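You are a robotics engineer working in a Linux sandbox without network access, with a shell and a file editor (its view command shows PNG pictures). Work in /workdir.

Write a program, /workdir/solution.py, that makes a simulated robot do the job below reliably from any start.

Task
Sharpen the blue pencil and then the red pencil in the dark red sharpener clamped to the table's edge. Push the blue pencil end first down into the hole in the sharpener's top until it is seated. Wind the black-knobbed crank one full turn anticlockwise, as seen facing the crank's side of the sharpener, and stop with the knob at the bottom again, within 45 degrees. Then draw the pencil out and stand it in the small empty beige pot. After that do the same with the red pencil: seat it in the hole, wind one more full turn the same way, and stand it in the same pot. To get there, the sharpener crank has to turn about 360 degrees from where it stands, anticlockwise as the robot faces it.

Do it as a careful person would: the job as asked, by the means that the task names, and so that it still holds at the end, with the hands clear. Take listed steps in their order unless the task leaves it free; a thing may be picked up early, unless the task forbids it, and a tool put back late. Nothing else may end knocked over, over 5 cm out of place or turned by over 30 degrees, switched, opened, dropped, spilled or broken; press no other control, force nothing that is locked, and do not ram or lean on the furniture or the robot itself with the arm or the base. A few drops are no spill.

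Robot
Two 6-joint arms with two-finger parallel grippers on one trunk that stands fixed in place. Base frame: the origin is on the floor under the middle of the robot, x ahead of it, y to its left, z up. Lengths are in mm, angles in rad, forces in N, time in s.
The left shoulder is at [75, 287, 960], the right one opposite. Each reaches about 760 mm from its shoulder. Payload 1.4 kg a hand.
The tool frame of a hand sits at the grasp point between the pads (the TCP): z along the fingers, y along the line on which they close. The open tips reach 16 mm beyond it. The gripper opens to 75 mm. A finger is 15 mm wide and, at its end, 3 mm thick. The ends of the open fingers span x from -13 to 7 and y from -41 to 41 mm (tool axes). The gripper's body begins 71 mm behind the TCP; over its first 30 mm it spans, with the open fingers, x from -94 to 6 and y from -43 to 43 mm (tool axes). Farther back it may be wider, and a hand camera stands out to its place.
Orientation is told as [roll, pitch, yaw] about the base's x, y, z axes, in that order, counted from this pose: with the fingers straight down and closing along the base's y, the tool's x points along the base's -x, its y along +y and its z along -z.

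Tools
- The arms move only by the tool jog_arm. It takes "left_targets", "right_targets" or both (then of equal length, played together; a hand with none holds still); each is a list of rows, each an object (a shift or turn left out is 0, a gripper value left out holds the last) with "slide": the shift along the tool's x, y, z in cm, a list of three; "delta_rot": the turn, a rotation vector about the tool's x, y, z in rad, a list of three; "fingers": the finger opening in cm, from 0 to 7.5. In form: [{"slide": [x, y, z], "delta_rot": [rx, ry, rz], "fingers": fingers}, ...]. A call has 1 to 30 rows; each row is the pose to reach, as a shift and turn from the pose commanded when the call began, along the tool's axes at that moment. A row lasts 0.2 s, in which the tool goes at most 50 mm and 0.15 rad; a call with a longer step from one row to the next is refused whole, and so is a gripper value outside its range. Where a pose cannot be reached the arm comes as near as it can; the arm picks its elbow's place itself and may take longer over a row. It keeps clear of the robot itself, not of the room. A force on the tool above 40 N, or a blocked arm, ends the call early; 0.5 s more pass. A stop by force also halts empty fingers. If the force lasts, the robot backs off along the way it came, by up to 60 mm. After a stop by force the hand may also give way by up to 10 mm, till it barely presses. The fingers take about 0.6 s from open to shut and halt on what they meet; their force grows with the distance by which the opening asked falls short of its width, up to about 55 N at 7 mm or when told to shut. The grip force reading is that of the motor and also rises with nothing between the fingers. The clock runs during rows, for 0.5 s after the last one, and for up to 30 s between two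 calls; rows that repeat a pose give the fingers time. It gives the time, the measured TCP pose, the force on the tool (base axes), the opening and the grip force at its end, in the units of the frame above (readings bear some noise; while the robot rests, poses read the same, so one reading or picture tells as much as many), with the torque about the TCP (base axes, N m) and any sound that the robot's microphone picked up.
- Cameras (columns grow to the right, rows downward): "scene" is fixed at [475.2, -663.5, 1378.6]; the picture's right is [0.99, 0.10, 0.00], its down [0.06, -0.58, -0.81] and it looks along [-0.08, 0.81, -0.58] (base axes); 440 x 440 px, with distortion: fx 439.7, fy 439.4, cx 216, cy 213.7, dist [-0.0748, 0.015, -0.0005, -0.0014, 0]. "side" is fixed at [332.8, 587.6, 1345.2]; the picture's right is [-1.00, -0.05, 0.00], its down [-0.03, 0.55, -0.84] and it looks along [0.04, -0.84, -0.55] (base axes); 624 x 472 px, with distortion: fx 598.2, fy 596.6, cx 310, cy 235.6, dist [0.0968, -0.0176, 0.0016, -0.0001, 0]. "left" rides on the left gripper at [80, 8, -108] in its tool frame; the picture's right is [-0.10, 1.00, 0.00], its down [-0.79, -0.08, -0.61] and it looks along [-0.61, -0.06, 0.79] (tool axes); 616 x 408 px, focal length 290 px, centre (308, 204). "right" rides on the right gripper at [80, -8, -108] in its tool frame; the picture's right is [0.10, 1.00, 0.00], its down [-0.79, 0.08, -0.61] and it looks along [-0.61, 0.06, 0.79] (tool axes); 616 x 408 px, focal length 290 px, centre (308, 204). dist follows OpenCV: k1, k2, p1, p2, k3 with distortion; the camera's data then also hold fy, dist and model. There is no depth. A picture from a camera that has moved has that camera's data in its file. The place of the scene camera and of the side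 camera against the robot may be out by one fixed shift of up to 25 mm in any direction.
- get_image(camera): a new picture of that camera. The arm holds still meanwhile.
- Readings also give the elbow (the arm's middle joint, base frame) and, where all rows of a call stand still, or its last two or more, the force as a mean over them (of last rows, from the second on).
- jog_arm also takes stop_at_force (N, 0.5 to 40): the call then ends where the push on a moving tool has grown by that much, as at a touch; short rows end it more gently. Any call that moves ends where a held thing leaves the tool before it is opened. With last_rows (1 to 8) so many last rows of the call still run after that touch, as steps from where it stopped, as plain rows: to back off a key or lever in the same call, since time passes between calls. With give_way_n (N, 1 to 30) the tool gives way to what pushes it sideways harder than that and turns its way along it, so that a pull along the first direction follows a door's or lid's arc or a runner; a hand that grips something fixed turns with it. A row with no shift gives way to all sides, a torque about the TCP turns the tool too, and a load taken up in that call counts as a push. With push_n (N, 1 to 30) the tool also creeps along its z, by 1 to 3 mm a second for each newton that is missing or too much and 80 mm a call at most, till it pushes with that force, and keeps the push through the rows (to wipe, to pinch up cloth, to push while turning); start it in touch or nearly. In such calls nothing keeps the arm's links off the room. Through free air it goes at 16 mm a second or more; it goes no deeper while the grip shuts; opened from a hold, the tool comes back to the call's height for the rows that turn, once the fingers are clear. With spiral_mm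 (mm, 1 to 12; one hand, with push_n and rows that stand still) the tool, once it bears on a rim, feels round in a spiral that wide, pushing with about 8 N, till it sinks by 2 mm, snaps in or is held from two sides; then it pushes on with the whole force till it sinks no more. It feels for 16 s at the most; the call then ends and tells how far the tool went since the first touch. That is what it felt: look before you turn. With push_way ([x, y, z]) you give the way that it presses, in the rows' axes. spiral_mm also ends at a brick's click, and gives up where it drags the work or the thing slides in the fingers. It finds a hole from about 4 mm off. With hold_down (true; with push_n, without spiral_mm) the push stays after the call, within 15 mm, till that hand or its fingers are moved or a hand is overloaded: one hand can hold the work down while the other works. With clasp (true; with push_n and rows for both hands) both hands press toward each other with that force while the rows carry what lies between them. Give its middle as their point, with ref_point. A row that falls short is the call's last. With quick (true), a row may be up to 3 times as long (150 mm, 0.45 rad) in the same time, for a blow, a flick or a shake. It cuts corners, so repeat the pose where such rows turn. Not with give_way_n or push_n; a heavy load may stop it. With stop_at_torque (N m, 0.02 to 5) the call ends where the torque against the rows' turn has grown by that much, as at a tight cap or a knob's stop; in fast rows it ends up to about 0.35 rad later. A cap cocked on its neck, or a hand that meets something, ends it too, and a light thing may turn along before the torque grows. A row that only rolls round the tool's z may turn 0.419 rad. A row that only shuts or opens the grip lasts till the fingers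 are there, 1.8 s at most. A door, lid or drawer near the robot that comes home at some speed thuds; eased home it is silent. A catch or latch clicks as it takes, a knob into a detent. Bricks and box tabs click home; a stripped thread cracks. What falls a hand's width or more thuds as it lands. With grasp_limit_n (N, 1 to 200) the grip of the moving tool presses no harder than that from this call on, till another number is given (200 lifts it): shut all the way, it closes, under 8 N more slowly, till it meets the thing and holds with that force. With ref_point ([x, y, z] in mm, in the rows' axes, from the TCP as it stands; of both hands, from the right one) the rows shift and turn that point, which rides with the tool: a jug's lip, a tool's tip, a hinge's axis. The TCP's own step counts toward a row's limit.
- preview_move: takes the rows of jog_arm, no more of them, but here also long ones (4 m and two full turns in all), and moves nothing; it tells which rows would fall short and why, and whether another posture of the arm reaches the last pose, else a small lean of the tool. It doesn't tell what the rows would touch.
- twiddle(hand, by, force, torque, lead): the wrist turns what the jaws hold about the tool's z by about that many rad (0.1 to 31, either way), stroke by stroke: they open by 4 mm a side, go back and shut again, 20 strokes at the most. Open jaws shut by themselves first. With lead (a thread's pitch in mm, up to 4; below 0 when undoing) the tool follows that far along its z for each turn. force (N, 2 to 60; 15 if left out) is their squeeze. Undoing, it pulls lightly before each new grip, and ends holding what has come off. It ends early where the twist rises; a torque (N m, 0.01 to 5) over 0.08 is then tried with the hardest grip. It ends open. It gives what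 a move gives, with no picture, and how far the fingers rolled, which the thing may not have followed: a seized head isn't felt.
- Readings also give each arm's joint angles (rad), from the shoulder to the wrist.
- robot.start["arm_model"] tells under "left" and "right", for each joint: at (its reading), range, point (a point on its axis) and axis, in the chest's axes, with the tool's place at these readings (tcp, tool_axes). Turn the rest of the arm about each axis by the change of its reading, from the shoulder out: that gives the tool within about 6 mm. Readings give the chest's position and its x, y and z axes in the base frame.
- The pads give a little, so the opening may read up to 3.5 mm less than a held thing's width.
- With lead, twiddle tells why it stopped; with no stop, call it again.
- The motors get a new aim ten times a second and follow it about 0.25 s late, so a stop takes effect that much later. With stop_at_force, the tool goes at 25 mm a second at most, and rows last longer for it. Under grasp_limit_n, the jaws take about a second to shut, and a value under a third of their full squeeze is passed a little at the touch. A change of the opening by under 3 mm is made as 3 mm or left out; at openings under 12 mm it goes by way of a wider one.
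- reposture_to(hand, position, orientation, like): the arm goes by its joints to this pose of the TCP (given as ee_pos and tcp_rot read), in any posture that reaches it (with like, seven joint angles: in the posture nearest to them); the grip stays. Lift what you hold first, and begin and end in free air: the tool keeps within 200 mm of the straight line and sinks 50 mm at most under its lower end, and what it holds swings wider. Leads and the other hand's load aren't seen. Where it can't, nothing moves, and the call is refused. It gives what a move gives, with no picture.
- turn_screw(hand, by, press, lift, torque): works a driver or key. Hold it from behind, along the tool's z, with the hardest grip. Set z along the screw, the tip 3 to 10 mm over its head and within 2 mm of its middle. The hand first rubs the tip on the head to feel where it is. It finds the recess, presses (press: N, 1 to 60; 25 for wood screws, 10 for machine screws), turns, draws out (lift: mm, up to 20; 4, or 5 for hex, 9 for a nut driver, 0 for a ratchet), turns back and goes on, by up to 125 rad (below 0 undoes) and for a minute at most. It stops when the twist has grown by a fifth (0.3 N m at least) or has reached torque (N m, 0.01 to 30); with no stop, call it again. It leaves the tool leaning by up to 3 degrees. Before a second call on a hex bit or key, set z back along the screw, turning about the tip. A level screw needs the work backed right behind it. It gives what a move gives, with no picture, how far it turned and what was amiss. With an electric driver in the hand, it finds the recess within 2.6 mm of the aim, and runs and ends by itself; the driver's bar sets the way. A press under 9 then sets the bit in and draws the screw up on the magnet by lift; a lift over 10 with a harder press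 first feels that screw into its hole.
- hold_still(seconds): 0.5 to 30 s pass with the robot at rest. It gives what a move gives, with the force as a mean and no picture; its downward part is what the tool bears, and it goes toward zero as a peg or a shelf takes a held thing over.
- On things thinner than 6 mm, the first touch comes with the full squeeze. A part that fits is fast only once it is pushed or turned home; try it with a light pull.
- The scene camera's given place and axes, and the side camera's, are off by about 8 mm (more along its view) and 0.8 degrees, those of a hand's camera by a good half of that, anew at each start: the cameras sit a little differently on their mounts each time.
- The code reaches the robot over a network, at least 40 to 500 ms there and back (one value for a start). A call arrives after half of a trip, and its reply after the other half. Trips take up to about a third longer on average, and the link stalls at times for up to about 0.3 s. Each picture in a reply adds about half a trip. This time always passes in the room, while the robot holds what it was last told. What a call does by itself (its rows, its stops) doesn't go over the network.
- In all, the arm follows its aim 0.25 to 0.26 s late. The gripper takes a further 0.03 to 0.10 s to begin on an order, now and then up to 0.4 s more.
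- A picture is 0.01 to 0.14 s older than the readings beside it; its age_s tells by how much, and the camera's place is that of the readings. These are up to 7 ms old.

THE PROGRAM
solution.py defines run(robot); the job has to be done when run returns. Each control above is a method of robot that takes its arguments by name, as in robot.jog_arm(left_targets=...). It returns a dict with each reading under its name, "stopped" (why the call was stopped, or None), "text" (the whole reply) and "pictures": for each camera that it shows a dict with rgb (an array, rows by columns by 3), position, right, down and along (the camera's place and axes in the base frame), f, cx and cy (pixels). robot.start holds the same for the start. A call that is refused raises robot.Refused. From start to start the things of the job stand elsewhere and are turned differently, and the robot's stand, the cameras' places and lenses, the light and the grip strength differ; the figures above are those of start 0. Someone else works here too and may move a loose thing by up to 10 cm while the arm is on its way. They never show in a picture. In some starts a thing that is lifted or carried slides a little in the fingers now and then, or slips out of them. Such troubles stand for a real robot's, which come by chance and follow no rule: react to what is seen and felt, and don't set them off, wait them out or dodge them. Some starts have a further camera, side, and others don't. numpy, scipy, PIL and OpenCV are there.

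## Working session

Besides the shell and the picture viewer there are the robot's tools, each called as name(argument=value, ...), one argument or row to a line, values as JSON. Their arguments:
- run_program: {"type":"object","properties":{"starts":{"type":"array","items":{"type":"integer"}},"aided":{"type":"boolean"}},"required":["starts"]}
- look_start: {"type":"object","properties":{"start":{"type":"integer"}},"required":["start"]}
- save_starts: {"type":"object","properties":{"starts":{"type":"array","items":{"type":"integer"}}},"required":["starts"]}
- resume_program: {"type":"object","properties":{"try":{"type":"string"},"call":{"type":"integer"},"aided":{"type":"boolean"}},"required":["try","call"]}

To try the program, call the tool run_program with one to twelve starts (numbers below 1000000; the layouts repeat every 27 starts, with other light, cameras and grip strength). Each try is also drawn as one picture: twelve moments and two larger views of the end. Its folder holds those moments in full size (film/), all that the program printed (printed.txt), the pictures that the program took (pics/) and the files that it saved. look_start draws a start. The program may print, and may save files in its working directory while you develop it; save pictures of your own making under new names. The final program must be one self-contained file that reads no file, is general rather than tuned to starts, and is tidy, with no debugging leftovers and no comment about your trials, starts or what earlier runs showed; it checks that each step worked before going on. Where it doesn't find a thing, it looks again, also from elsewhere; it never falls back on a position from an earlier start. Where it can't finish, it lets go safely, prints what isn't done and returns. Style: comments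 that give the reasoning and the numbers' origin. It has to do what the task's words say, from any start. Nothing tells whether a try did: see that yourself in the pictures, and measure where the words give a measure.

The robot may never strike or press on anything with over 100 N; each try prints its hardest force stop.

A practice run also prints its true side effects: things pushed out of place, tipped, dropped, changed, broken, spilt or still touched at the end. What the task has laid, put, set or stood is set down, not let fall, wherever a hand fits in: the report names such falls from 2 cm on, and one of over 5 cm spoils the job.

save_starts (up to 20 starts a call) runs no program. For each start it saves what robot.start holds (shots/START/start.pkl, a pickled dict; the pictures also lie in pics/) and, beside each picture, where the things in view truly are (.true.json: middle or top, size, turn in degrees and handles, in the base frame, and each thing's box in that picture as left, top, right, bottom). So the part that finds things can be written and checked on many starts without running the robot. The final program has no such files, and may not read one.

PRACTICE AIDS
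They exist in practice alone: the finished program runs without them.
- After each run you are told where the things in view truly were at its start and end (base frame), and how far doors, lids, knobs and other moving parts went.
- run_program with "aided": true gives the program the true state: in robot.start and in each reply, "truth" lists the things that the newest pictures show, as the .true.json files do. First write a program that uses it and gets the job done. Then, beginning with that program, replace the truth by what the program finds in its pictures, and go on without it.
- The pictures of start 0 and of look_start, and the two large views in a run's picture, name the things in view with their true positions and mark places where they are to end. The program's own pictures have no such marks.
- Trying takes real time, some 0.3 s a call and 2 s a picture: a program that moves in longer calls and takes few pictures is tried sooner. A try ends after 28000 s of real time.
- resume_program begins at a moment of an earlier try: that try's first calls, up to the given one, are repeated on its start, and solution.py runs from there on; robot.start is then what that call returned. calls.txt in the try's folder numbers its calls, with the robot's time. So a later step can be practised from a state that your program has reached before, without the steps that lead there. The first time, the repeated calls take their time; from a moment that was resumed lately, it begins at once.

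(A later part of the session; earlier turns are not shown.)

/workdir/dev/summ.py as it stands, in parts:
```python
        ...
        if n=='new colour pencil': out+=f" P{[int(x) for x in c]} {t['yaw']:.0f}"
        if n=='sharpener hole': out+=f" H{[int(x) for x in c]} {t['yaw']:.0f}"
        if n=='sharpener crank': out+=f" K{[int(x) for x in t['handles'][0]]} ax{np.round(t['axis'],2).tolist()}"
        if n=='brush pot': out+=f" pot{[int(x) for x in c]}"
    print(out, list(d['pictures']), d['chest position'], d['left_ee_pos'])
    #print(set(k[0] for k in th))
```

View /workdir/dev/m_scene.png

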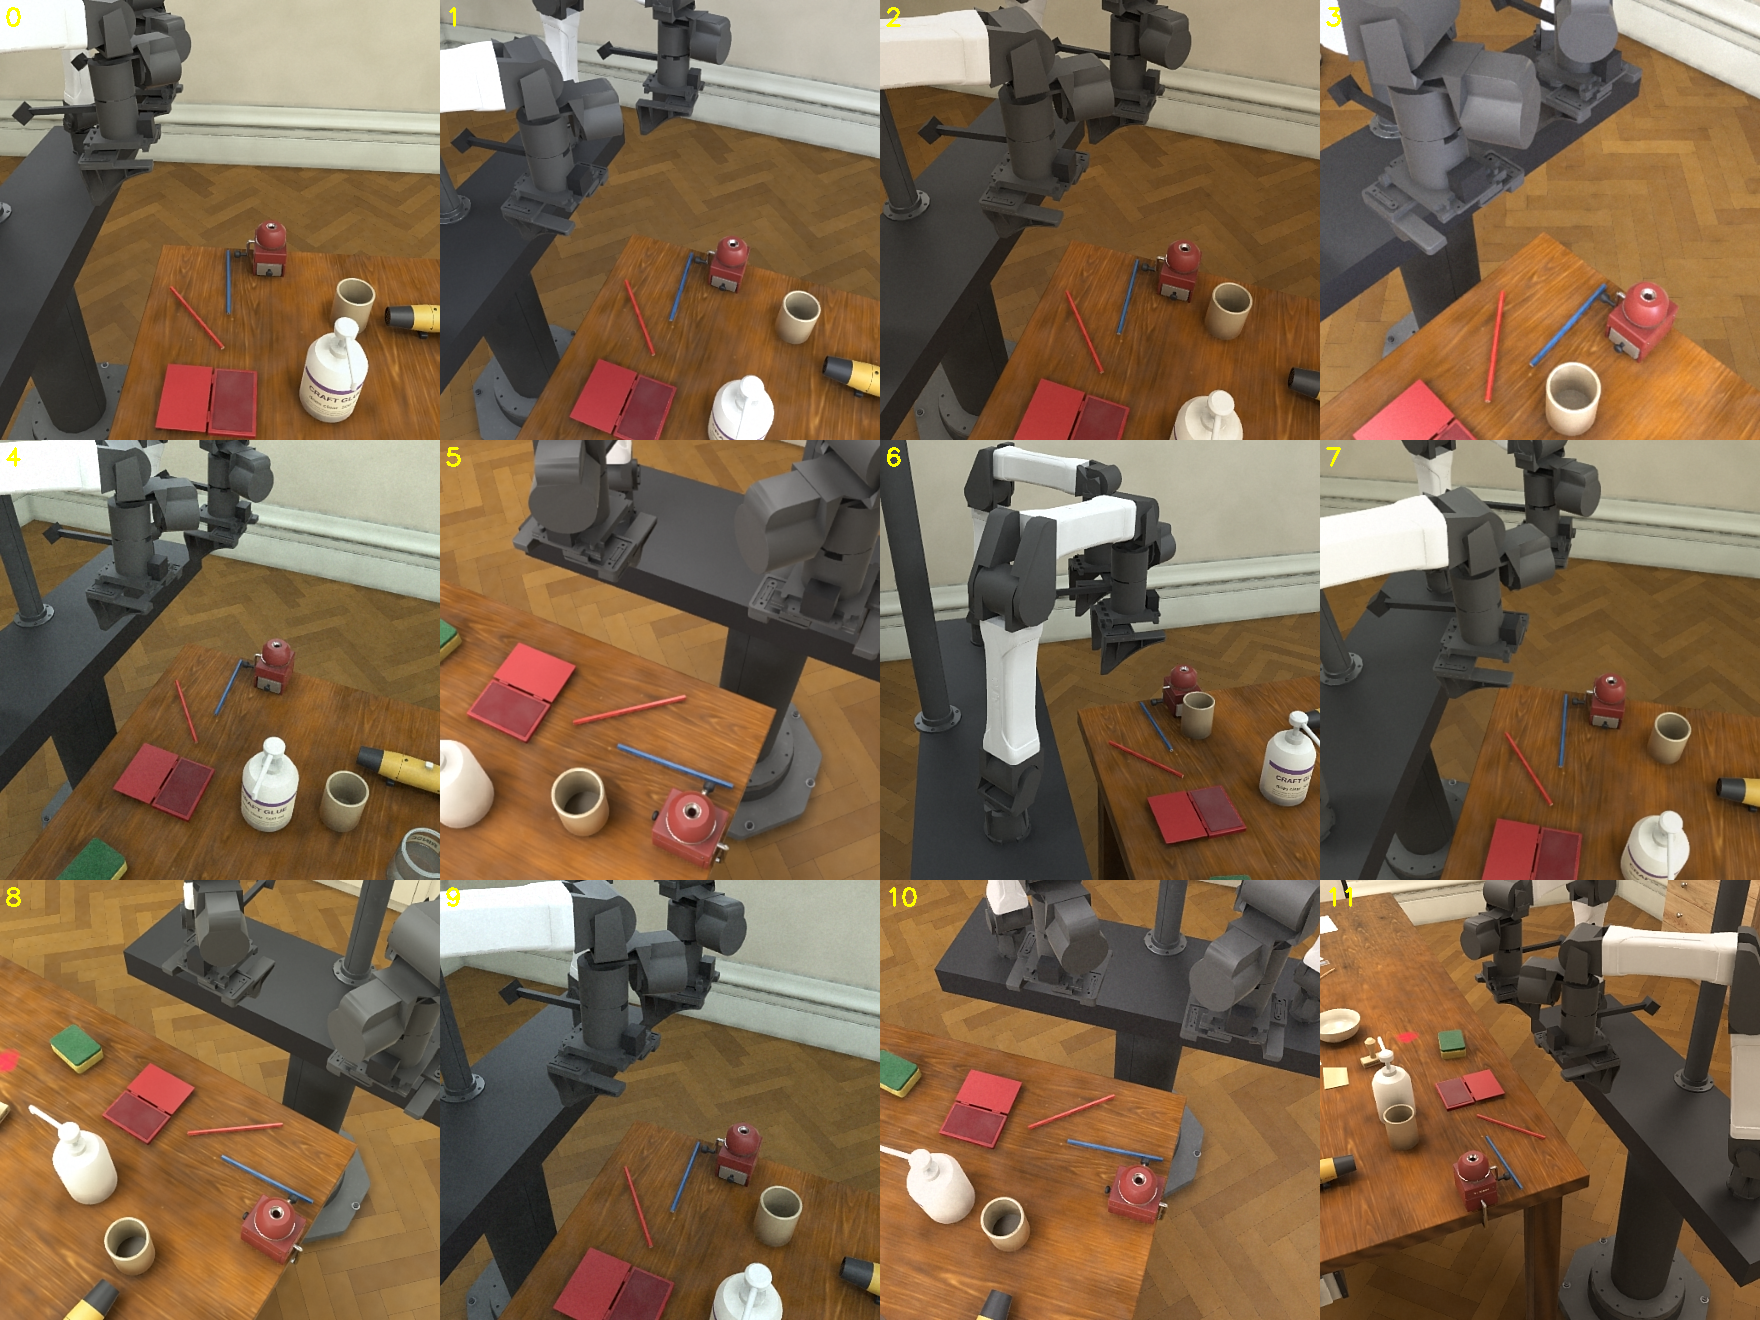

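View /workdir/dev/m_right.png

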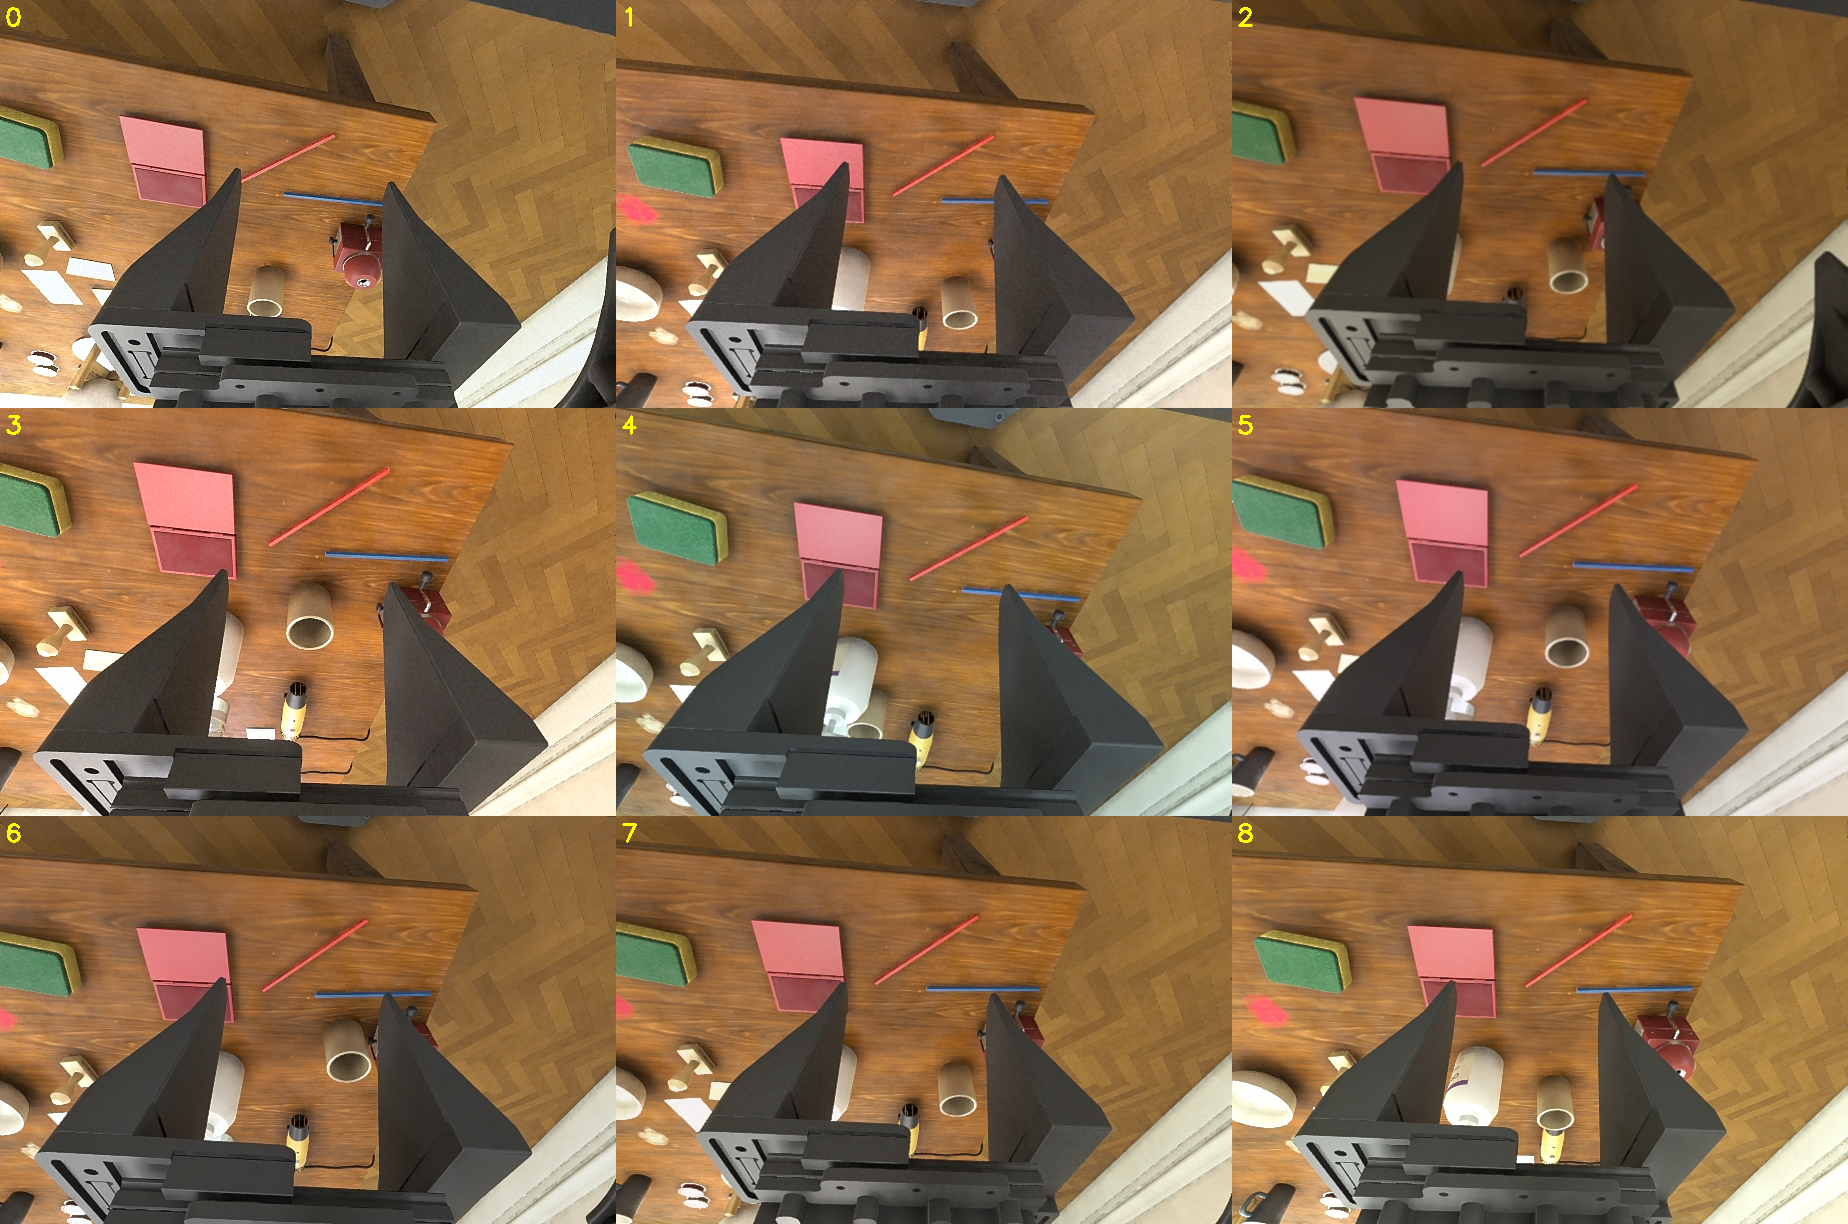

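View /workdir/dev/m_side.png

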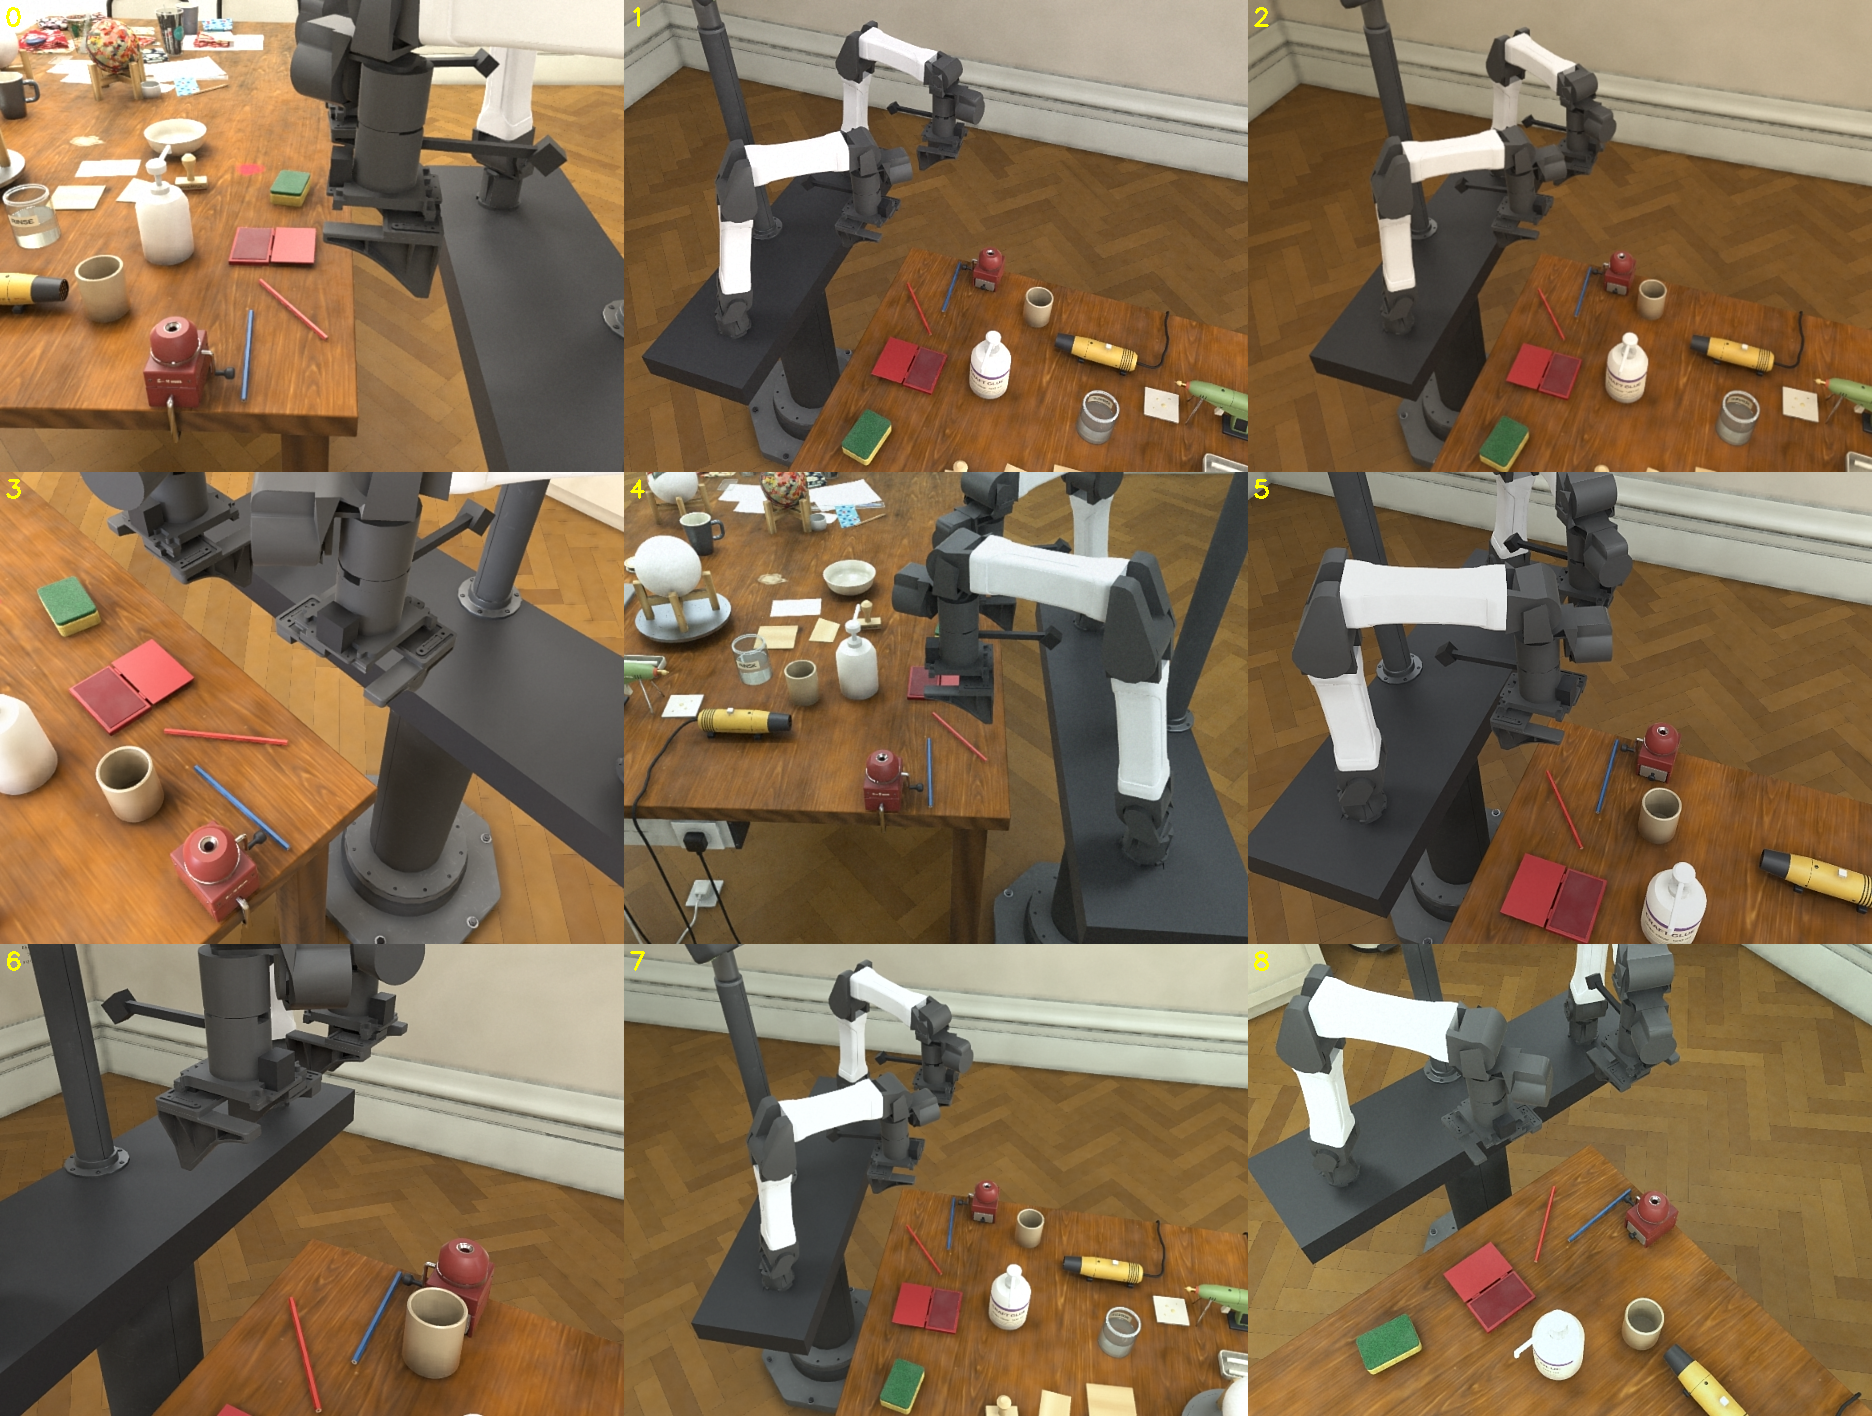

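```bash
cd /workdir; cat > dev/lib.py <<'E'
import pickle,json,glob,numpy as np,cv2
def load(s): return pickle.load(open(f'/workdir/shots/{s}/start.pkl','rb'))
def truth(s):
    th={}
    for f in sorted(glob.glob(f'/workdir/shots/{s}/pics/*.true.json')):
        for t in json.load(open(f))['things']:
            n=t['name']
            if n=='new colour pencil': n='blue' if abs(t['yaw']+146)<2 else 'red'
            th[n]=t
    return th
def proj(c,P):
    P=np.atleast_2d(np.asarray(P,float))-np.asarray(c['position'])
    z=P@np.asarray(c['along']); x=P@np.asarray(c['right'])/z; y=P@np.asarray(c['down'])/z
    if 'dist' in c:
        k1,k2,p1,p2,k3=c['dist']; r2=x*x+y*y; g=1+k1*r2+k2*r2**2+k3*r2**3
        x,y=x*g+2*p1*x*y+p2*(r2+2*x*x),y*g+p1*(r2+2*y*y)+2*p2*x*y
    return np.stack([c['f']*x+c['cx'],c.get('fy',c['f'])*y+c['cy']],1)
def tile(ims,cols):
    H=max(i.shape[0] for i in ims);W=max(i.shape[1] for i in ims)
    rows=(len(ims)+cols-1)//cols
    M=np.zeros((rows*H,cols*W,3),np.uint8)
    for k,i in enumerate(ims):
        M[k//cols*H:k//cols*H+i.shape[0],k%cols*W:k%cols*W+i.shape[1]]=i
    return M
def crop(rgb,u,v,r,k):
    im=cv2.copyMakeBorder(rgb,r,r,r,r,cv2.BORDER_CONSTANT)
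    u=int(np.clip(u,0,rgb.shape[1]));v=int(np.clip(v,0,rgb.shape[0]))
    return cv2.resize(im[v:v+2*r,u:u+2*r],None,fx=k,fy=k,interpolation=cv2.INTER_CUBIC)
E
cat > dev/z.py <<'E'
from lib import *
L=[]
for s in range(40):
    d=load(s);t=truth(s);h=np.array(t['sharpener hole']['top'])
    for cam in('scene','side'):
        c=d['pictures'][cam]
        dist=np.linalg.norm(c['position']-h)
        L.append((c['f']/dist,s,cam))
L.sort(reverse=True)
print(L[:12],L[-5:])
ims=[]
for sc,s,cam in L[:12]:
    d=load(s);t=truth(s);h=np.array(t['sharpener hole']['top']);c=d['pictures'][cam]
    u,v=proj(c,h+[-20,0,-10])[0]
    im=crop(c['rgb'],u,v,90,2.6)[:,:,::-1].copy()
    cv2.putText(im,f'{s}{cam}',(5,25),0,0.8,(0,255,255),2)
    ims.append(im)
cv2.imwrite('/workdir/dev/z.png',tile(ims,4))
E
cd dev; python3 z.py
```

```text
[(np.float64(0.866257115928977), 3, 'side'), (np.float64(0.8453045707467738), 32, 'side'), (np.float64(0.8257092197271192), 37, 'side'), (np.float64(0.8184523796816433), 9, 'side'), (np.float64(0.8010881975472481), 39, 'side'), (np.float64(0.7929102570127077), 23, 'side'), (np.float64(0.7904264745982708), 34, 'side'), (np.float64(0.7895607766740068), 16, 'side'), (np.float64(0.7779551622933031), 6, 'side'), (np.float64(0.7648051774001126), 20, 'side'), (np.float64(0.7559364841856375), 5, 'scene'), (np.float64(0.7479201478149802), 0, 'side')] [(np.float64(0.4342563225197651), 13, 'side'), (np.float64(0.3881332135866914), 2, 'side'), (np.float64(0.38726581782941966), 1, 'side'), (np.float64(0.38222248300543427), 7, 'side'), (np.float64(0.37511364867332675), 23, 'scene')]
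```

View /workdir/dev/z.png

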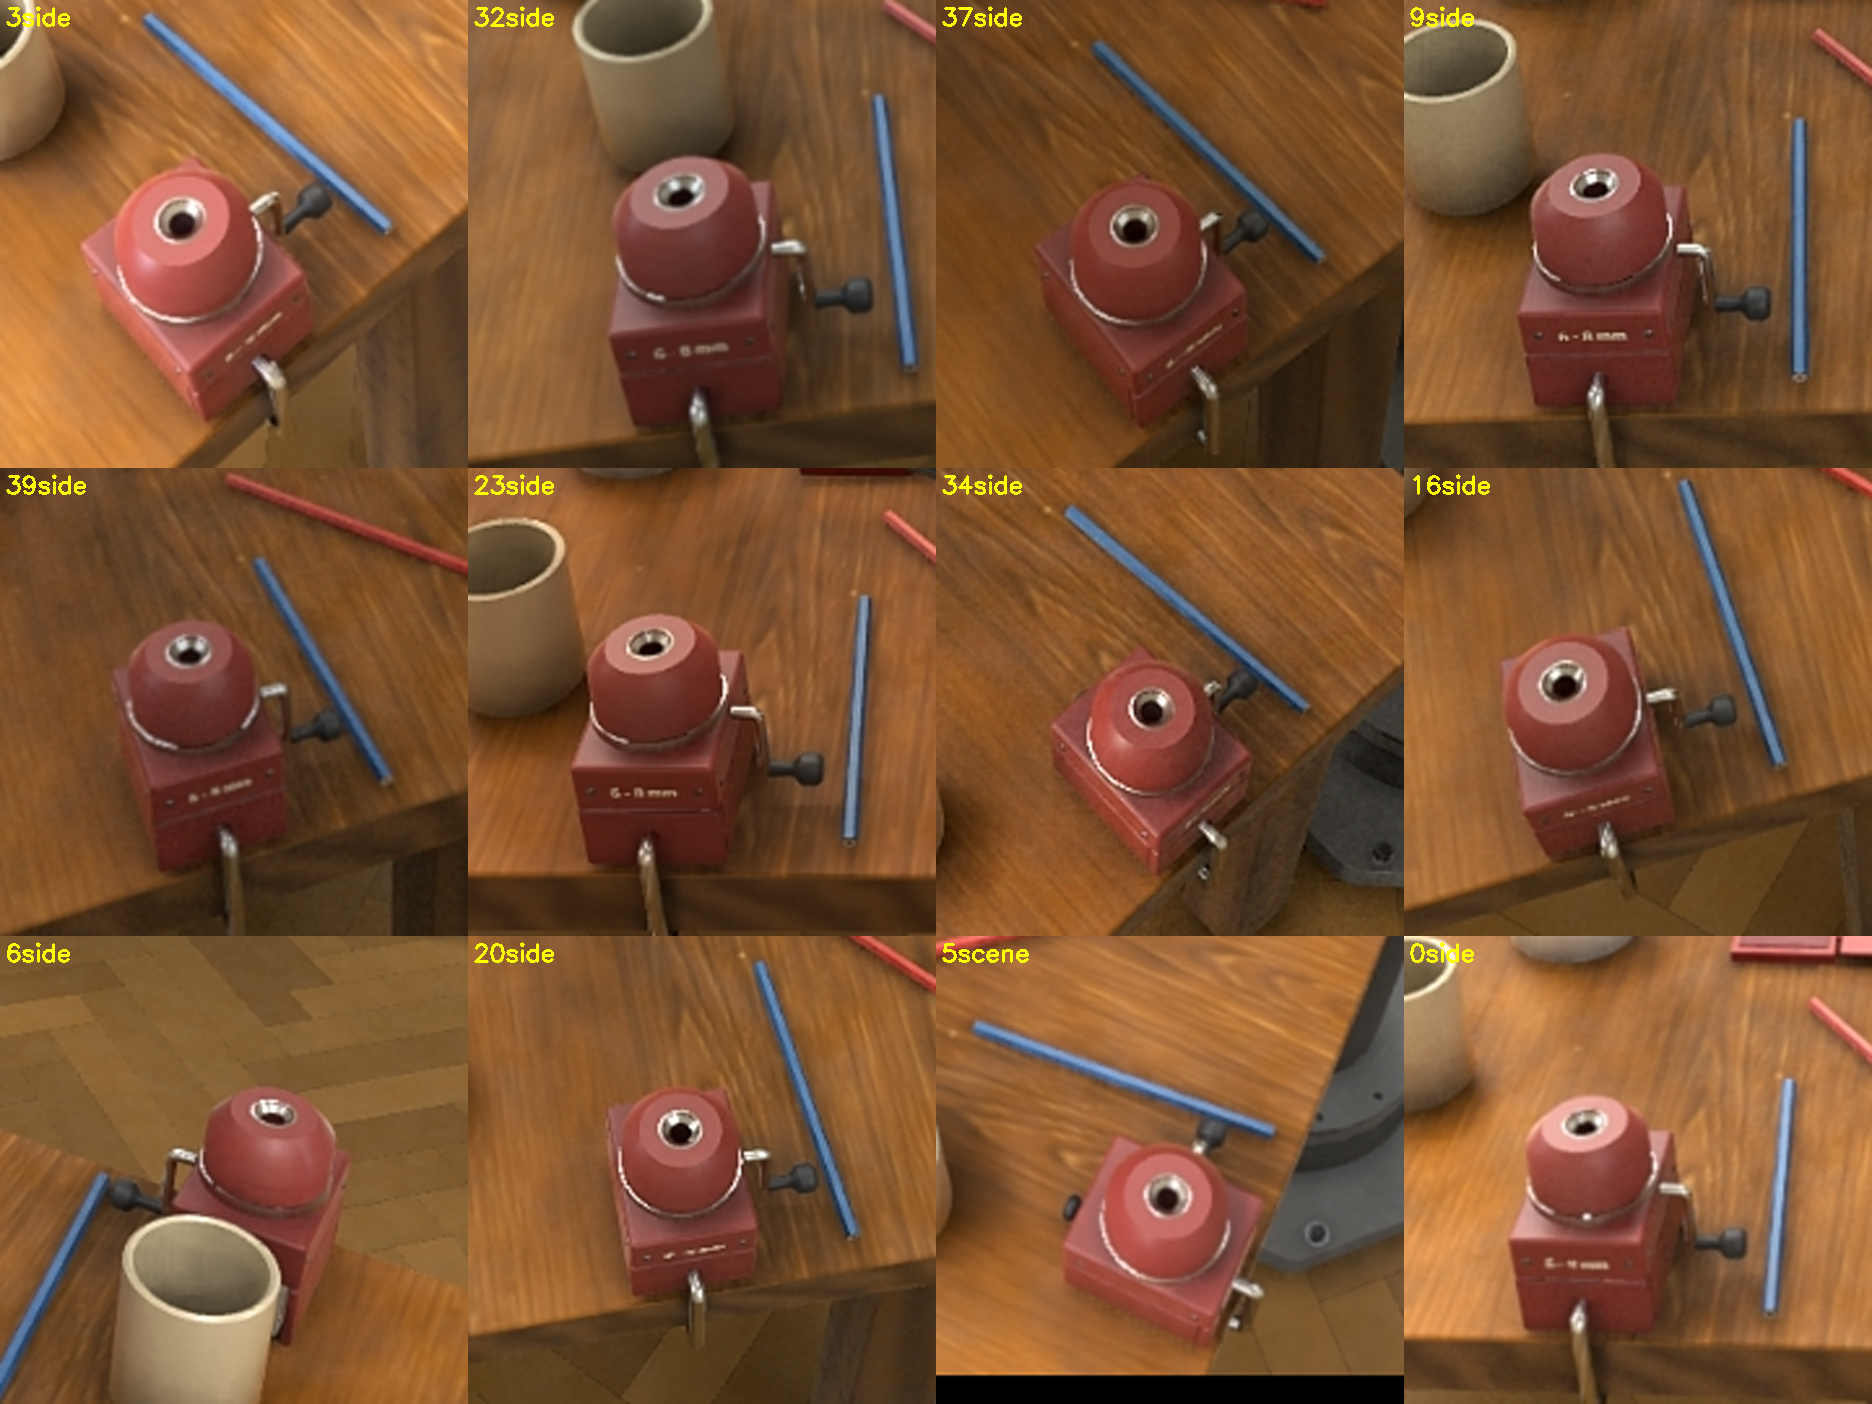

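```bash
cd /workdir/dev; cat > kin.py <<'E'
import numpy as np, pickle
from scipy.spatial.transform import Rotation as Rot
from scipy.optimize import least_squares
R0=np.diag([-1.,1,-1])
def rpy2R(r): return Rot.from_euler('xyz',r).as_matrix()@R0
def R2rpy(R): return Rot.from_matrix(R@R0.T).as_euler('xyz')
class Kin:
    def __init__(s,start,side):
        m=start['arm_model'][side]; idx=[0,1,3,4,5,6]
        s.at=np.array(m['at'])[idx]; s.rng=np.array(m['range'])[idx]
        c=np.array(start['chest position'])
        s.pt=np.array(m['point'])[idx]+c; s.ax=np.array(m['axis'])[idx]; s.ax/=np.linalg.norm(s.ax,axis=1)[:,None]
        s.tcp=np.array(m['tcp'])+c; s.R=np.array(m['tool_axes']).T
        u,_,v=np.linalg.svd(s.R); s.R=u@v
    def fk(s,q,full=False):
        R=np.eye(3);t=np.zeros(3);P=[];A=[]
        for i in range(6):
            P.append(R@s.pt[i]+t);A.append(R@s.ax[i])
            Ri=Rot.from_rotvec(s.ax[i]*(q[i]-s.at[i])).as_matrix()
            t=t+R@(s.pt[i]-Ri@s.pt[i]);R=R@Ri
        if full: return R@s.tcp+t,R@s.R,np.array(P),np.array(A)
        return R@s.tcp+t,R@s.R
    def ik(s,p,R,q0=None):
        q=(s.at if q0 is None else q0).copy()
        for it in range(100):
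            pp,RR,P,A=s.fk(q,True)
            e=np.r_[(p-pp)/200,Rot.from_matrix(R@RR.T).as_rotvec()]
            if np.linalg.norm(e)<1e-4: break
            J=np.r_[np.cross(A,pp-P).T/200,A.T]
            dq=np.linalg.solve(J.T@J+1e-3*np.eye(6),J.T@e)
            dq*=min(1,0.4/np.abs(dq).max())
            q=np.clip(q+dq,s.rng[:,0],s.rng[:,1])
        return q,np.linalg.norm(e)
    def margin(s,q): return np.minimum(q-s.rng[:,0],s.rng[:,1]-q)
def toolR(z,x):
    z=np.array(z,float);z/=np.linalg.norm(z);x=np.array(x,float);x-=z*(x@z);x/=np.linalg.norm(x)
    return np.stack([x,np.cross(z,x),z],1)
def hv(deg): return np.array([np.cos(np.radians(deg)),np.sin(np.radians(deg)),0])
UP=np.array([0,0,1.])
def pitched(head,pitch):
    "fingers point toward heading, pitch deg from straight down; camera on the rear/under side"
    p=np.radians(pitch);h=hv(head)
    return toolR(np.sin(p)*h-np.cos(p)*UP,-np.cos(p)*h-np.sin(p)*UP)
E
cat > t1.py <<'E'
from lib import *; from kin import *
np.set_printoptions(precision=2,suppress=True,linewidth=150)
d=load(0)
K={s:Kin(d,s) for s in('left','right')}
for s in K:
    print(s,K[s].fk(K[s].at)[0], K[s].at)
def show(name,s,p,R):
    q,e=K[s].ik(np.array(p,float),R)
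    print(name,s,p,'q',q,'err %.3f'%e,'margin %.2f'%K[s].margin(q).min(), 'wrist',K[s].fk(q,True)[2][3].round(0))
for H in ([480,25],[480,125],[530,25],[530,125]):
    print('---',H)
    for a in (0,25):
        for s,tip in (('right',270),('right',90),('left',90),('left',270)):
            show(f'blue a{a} tip{tip}',s,[H[0]-81,H[1]-59,765],pitched(tip+180,-a))
        for s,tip in (('right',300),('right',120),('left',120)):
            show(f'red a{a} tip{tip}',s,[H[0]-136,H[1]-158,765],pitched(tip+180,-a))
    for head in (30,60,90):
        show(f'ins {head}','right',[H[0],H[1],900],pitched(head,65))
    for z in(775,845):
        show('crank','left',[H[0]-68,H[1],z],pitched(0,40))
        show('crank','right',[H[0]-68,H[1],z],pitched(0,40))
E
python3 t1.py
```

```text
left [ 249.6  108.7 1021.5] [0.68 0.12 1.53 1.49 1.56 0.68]
right [ 251.3 -110.  1021.6] [0.68 0.12 1.53 1.48 1.58 0.68]
--- [480, 25]
blue a0 tip270 right [399, -34, 765] q [ 0.74  0.94  1.33  0.88  1.57 -0.83] err 0.000 margin 0.66 wrist [ 399.   10. 1005.]
blue a0 tip90 right [399, -34, 765] q [0.58 0.75 1.68 0.71 1.57 2.06] err 0.093 margin 0.00 wrist [ 399.  -78. 1005.]
blue a0 tip90 left [399, -34, 765] q [ 0.84  1.16  0.88  1.09  1.57 -0.73] err 0.000 margin 0.44 wrist [ 399.  -78. 1005.]
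blue a0 tip270 left [399, -34, 765] q [0.71 0.89 1.43 0.83 1.57 2.06] err 0.222 margin 0.00 wrist [ 399.   11. 1005.]
red a0 tip300 right [344, -133, 765] q [ 0.66  0.54  2.06  0.53  1.57 -1.43] err 0.000 margin 0.63 wrist [ 322.  -95. 1005.]
red a0 tip120 right [344, -133, 765] q [0.4  0.54 2.07 0.53 1.57 1.45] err 0.000 margin 0.61 wrist [ 366. -171. 1005.]
red a0 tip120 left [344, -133, 765] q [ 0.99  1.39  0.43  1.3   1.57 -0.05] err 0.135 margin 0.23 wrist [ 350. -146. 1004.]
blue a25 tip270 right [399, -34, 765] q [ 0.84  1.41  0.53  1.53  1.86 -0.68] err 0.000 margin 0.01 wrist [415.  94. 967.]
blue a25 tip90 right [399, -34, 765] q [0.43 0.71 1.95 0.29 1.18 2.04] err 0.000 margin 0.02 wrist [ 386. -150.  970.]
blue a25 tip90 left [399, -34, 765] q [ 0.92  1.45  0.43  1.39  1.83 -0.61] err 0.294 margin 0.14 wrist [ 383. -124.  974.]
blue a25 tip270 left [399, -34, 765] q [0.58 0.79 1.8  0.3  1.21 2.06] err 0.143 margin 0.00 wrist [384.  87. 969.]
red a25 tip300 right [344, -133, 765] q [ 0.85  0.71  1.95  0.63  1.98 -1.21] err 0.000 margin 0.85 wrist [296. -29. 970.]
red a25 tip120 right [344, -133, 765] q [0.21 0.71 1.96 0.62 1.16 1.23] err 0.000 margin 0.83 wrist [ 409. -226.  970.]
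red a25 tip120 left [344, -133, 765] q [ 1.    1.44  0.43  1.36  1.59 -0.04] err 0.447 margin 0.17 wrist [ 348. -149.  978.]
ins 30 right [480, 25, 900] q [ 0.7   0.45  2.02 -0.46  1.73  0.08] err 0.000 margin 1.03 wrist [ 315.  -84. 1042.]
ins 60 right [480, 25, 900] q [ 0.54  0.48  1.96 -0.38  1.11 -0.23] err 0.000 margin 1.08 wrist [ 358. -123. 1045.]
ins 90 right [480, 25, 900] q [ 0.43  0.66  1.57  0.18  0.6  -0.74] err 0.000 margin 0.57 wrist [ 435. -128. 1065.]
crank left [412, 25, 775] q [0.78 0.63 1.97 0.   2.04 0.65] err 0.000 margin 1.07 wrist [312.  52. 994.]
crank right [412, 25, 775] q [0.86 0.74 1.76 0.14 2.08 0.73] err 0.000 margin 1.03 wrist [316.  -2. 996.]
crank left [412, 25, 845] q [0.78 0.47 1.89 0.24 2.04 0.65] err 0.000 margin 1.07 wrist [ 312.   52. 1064.]
crank right [412, 25, 845] q [0.86 0.59 1.69 0.36 2.08 0.73] err 0.000 margin 1.03 wrist [ 316.   -2. 1066.]
--- [480, 125]
blue a0 tip270 right [399, 66, 765] q [ 0.88  1.39  0.43  1.32  1.57 -0.69] err 0.000 margin 0.21 wrist [ 399.  110. 1005.]
blue a0 tip90 right [399, 66, 765] q [0.76 0.97 1.27 0.9  1.57 2.06] err 0.274 margin 0.00 wrist [ 399.   20. 1005.]
blue a0 tip90 left [399, 66, 765] q [ 0.69  0.86  1.48  0.8   1.57 -0.88] err 0.000 margin 0.73 wrist [ 399.   22. 1005.]
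blue a0 tip270 left [399, 66, 765] q [0.51 0.7  1.78 0.66 1.57 2.06] err 0.022 margin 0.00 wrist [ 399.  110. 1005.]
red a0 tip300 right [344, -33, 765] q [ 0.86  0.74  1.7   0.7   1.57 -1.23] err 0.000 margin 0.83 wrist [ 322.    5. 1005.]
red a0 tip120 right [344, -33, 765] q [0.64 0.68 1.81 0.65 1.57 1.69] err 0.000 margin 0.37 wrist [ 366.  -71. 1005.]
red a0 tip120 left [344, -33, 765] q [ 0.88  1.03  1.16  0.96  1.57 -0.17] err 0.000 margin 0.58 wrist [ 366.  -71. 1005.]
blue a25 tip270 right [399, 66, 765] q [ 0.95  1.45  0.43  1.37  1.82 -0.58] err 0.308 margin 0.16 wrist [369. 135. 974.]
blue a25 tip90 right [399, 66, 765] q [0.64 0.84 1.7  0.33 1.23 2.06] err 0.209 margin 0.00 wrist [383. -57. 968.]
blue a25 tip90 left [399, 66, 765] q [ 0.79  1.22  0.92  1.32  1.87 -0.73] err 0.000 margin 0.22 wrist [415. -61. 967.]
blue a25 tip270 left [399, 66, 765] q [0.35 0.69 2.   0.3  1.16 1.95] err 0.000 margin 0.11 wrist [388. 180. 970.]
red a25 tip300 right [344, -33, 765] q [ 1.01  0.96  1.45  0.94  1.95 -1.05] err 0.000 margin 0.59 wrist [297.  76. 969.]
red a25 tip120 right [344, -33, 765] q [0.47 0.77 1.83 0.57 1.14 1.51] err 0.000 margin 0.55 wrist [ 401. -128.  971.]
red a25 tip120 left [344, -33, 765] q [ 0.9   1.44  0.43  1.42  1.63 -0.13] err 0.423 margin 0.12 wrist [ 391. -118.  976.]
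ins 30 right [480, 125, 900] q [ 0.87  0.68  1.65 -0.29  1.88  0.15] err 0.000 margin 1.23 wrist [ 323.    8. 1043.]
ins 60 right [480, 125, 900] q [ 0.72  0.67  1.65 -0.29  1.28 -0.14] err 0.000 margin 1.24 wrist [ 364.  -33. 1043.]
ins 90 right [480, 125, 900] q [ 0.61  0.83  1.3   0.12  0.73 -0.54] err 0.000 margin 0.70 wrist [ 433.  -40. 1057.]
crank left [412, 125, 775] q [ 0.56  0.47  2.29 -0.23  1.92  0.45] err 0.000 margin 0.76 wrist [303. 148. 991.]
crank right [412, 125, 775] q [0.99 1.02 1.19 0.49 2.14 0.86] err 0.000 margin 0.97 wrist [322.  99. 998.]
crank left [412, 125, 845] q [0.56 0.26 2.21 0.05 1.92 0.45] err 0.000 margin 0.84 wrist [ 303.  148. 1061.]
crank right [412, 125, 845] q [0.99 0.92 1.09 0.69 2.14 0.86] err 0.000 margin 0.84 wrist [ 322.   99. 1068.]
--- [530, 25]
blue a0 tip270 right [449, -34, 765] q [ 0.67  1.11  1.    1.04  1.57 -0.9 ] err 0.000 margin 0.50 wrist [ 449.   10. 1005.]
blue a0 tip90 right [449, -34, 765] q [0.52 0.9  1.41 0.84 1.57 2.06] err 0.031 margin 0.00 wrist [ 449.  -78. 1005.]
blue a0 tip90 left [449, -34, 765] q [ 0.77  1.52  0.18  1.45  1.57 -0.8 ] err 0.048 margin 0.09 wrist [ 443.  -72. 1005.]
blue a0 tip270 left [449, -34, 765] q [0.64 1.05 1.12 0.98 1.57 2.06] err 0.154 margin 0.00 wrist [ 449.   11. 1005.]
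red a0 tip300 right [394, -133, 765] q [ 0.58  0.66  1.86  0.62  1.57 -1.51] err 0.000 margin 0.55 wrist [ 372.  -95. 1005.]
red a0 tip120 right [394, -133, 765] q [0.35 0.67 1.83 0.64 1.57 1.39] err 0.000 margin 0.66 wrist [ 416. -171. 1005.]
red a0 tip120 left [394, -133, 765] q [ 0.92  1.39  0.43  1.29  1.57 -0.12] err 0.264 margin 0.25 wrist [ 381. -125. 1002.]
blue a25 tip270 right [449, -34, 765] q [ 0.77  1.45  0.43  1.42  1.88 -0.76] err 0.262 margin 0.12 wrist [444.  71. 972.]
blue a25 tip90 right [449, -34, 765] q [0.38 0.84 1.69 0.44 1.17 1.99] err 0.000 margin 0.07 wrist [ 437. -149.  970.]
blue a25 tip90 left [449, -34, 765] q [ 0.86  1.54  0.23  1.54  1.86 -0.73] err 0.296 margin 0.00 wrist [ 411. -105.  978.]
blue a25 tip270 left [449, -34, 765] q [0.52 0.92 1.53 0.46 1.2  2.06] err 0.078 margin 0.00 wrist [435.  85. 969.]
red a25 tip300 right [394, -133, 765] q [ 0.75  0.8   1.78  0.67  1.99 -1.32] err 0.000 margin 0.74 wrist [345. -32. 971.]
red a25 tip120 right [394, -133, 765] q [0.18 0.84 1.69 0.77 1.16 1.2 ] err 0.000 margin 0.77 wrist [ 460. -226.  970.]
red a25 tip120 left [394, -133, 765] q [ 0.94  1.54  0.21  1.54  1.62 -0.11] err 0.570 margin 0.00 wrist [ 377. -132.  981.]
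ins 30 right [530, 25, 900] q [ 0.63  0.57  1.83 -0.39  1.67  0.04] err 0.000 margin 1.14 wrist [ 361.  -81. 1042.]
ins 60 right [530, 25, 900] q [ 0.48  0.62  1.72 -0.27  1.06 -0.26] err 0.000 margin 1.03 wrist [ 407. -119. 1046.]
ins 90 right [530, 25, 900] q [ 0.39  0.85  1.23  0.38  0.58 -0.8 ] err 0.000 margin 0.54 wrist [ 487. -125. 1068.]
crank left [462, 25, 775] q [0.7  0.73 1.78 0.05 2.   0.57] err 0.000 margin 1.11 wrist [358.  51. 993.]
crank right [462, 25, 775] q [0.78 0.84 1.57 0.19 2.04 0.65] err 0.000 margin 1.07 wrist [362.  -2. 994.]
crank left [462, 25, 845] q [0.7  0.58 1.71 0.27 2.   0.57] err 0.000 margin 1.11 wrist [ 358.   51. 1063.]
crank right [462, 25, 845] q [0.78 0.71 1.5  0.4  2.04 0.65] err 0.000 margin 1.07 wrist [ 362.   -2. 1064.]
--- [530, 125]
blue a0 tip270 right [449, 66, 765] q [ 0.81  1.39  0.44  1.3   1.57 -0.76] err 0.150 margin 0.24 wrist [ 426.   86. 1003.]
blue a0 tip90 right [449, 66, 765] q [0.69 1.15 0.92 1.07 1.57 2.06] err 0.206 margin 0.00 wrist [ 449.   21. 1005.]
blue a0 tip90 left [449, 66, 765] q [ 0.62  1.01  1.18  0.95  1.57 -0.95] err 0.000 margin 0.59 wrist [ 449.   22. 1005.]
blue a0 tip270 left [449, 66, 765] q [0.45 0.84 1.51 0.79 1.57 2.02] err 0.000 margin 0.03 wrist [ 449.  110. 1005.]
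red a0 tip300 right [394, -33, 765] q [ 0.77  0.85  1.49  0.8   1.57 -1.32] err 0.000 margin 0.74 wrist [ 372.    5. 1005.]
red a0 tip120 right [394, -33, 765] q [0.57 0.81 1.57 0.76 1.57 1.62] err 0.000 margin 0.44 wrist [ 416.  -71. 1005.]
red a0 tip120 left [394, -33, 765] q [ 0.81  1.21  0.8   1.14  1.57 -0.24] err 0.000 margin 0.40 wrist [ 416.  -71. 1005.]
blue a25 tip270 right [449, 66, 765] q [ 0.89  1.56  0.21  1.54  1.85 -0.67] err 0.400 margin 0.00 wrist [398. 116. 975.]
blue a25 tip90 right [449, 66, 765] q [0.58 0.97 1.43 0.49 1.21 2.06] err 0.142 margin 0.00 wrist [434. -55. 969.]
blue a25 tip90 left [449, 66, 765] q [ 0.72  1.47  0.4   1.54  1.89 -0.8 ] err 0.176 margin 0.00 wrist [460. -54. 970.]
blue a25 tip270 left [449, 66, 765] q [0.31 0.82 1.74 0.45 1.16 1.91] err 0.000 margin 0.15 wrist [439. 179. 970.]
red a25 tip300 right [394, -33, 765] q [ 0.91  1.05  1.26  1.01  1.97 -1.14] err 0.000 margin 0.53 wrist [347.  73. 970.]
red a25 tip120 right [394, -33, 765] q [0.42 0.91 1.55 0.73 1.14 1.45] err 0.000 margin 0.61 wrist [ 452. -127.  971.]
red a25 tip120 left [394, -33, 765] q [ 0.83  1.44  0.43  1.38  1.66 -0.2 ] err 0.378 margin 0.15 wrist [419. -95. 977.]
ins 30 right [530, 125, 900] q [ 0.79  0.79  1.44 -0.21  1.81  0.11] err 0.000 margin 1.27 wrist [ 369.   12. 1042.]
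ins 60 right [530, 125, 900] q [ 0.66  0.81  1.4  -0.17  1.22 -0.17] err 0.000 margin 1.18 wrist [ 412.  -30. 1044.]
ins 90 right [530, 125, 900] q [ 0.56  1.05  0.9   0.35  0.69 -0.6 ] err 0.000 margin 0.66 wrist [ 483.  -36. 1059.]
crank left [462, 125, 775] q [ 0.49  0.58  2.09 -0.17  1.88  0.39] err 0.000 margin 0.96 wrist [350. 146. 990.]
crank right [462, 125, 775] q [0.91 1.15 0.94 0.57 2.1  0.78] err 0.000 margin 0.91 wrist [368.  98. 997.]
crank left [462, 125, 845] q [0.49 0.39 2.02 0.09 1.88 0.39] err 0.000 margin 1.03 wrist [ 350.  146. 1060.]
crank right [462, 125, 845] q [0.91 1.07 0.82 0.78 2.1  0.78] err 0.000 margin 0.76 wrist [ 368.   98. 1067.]
```

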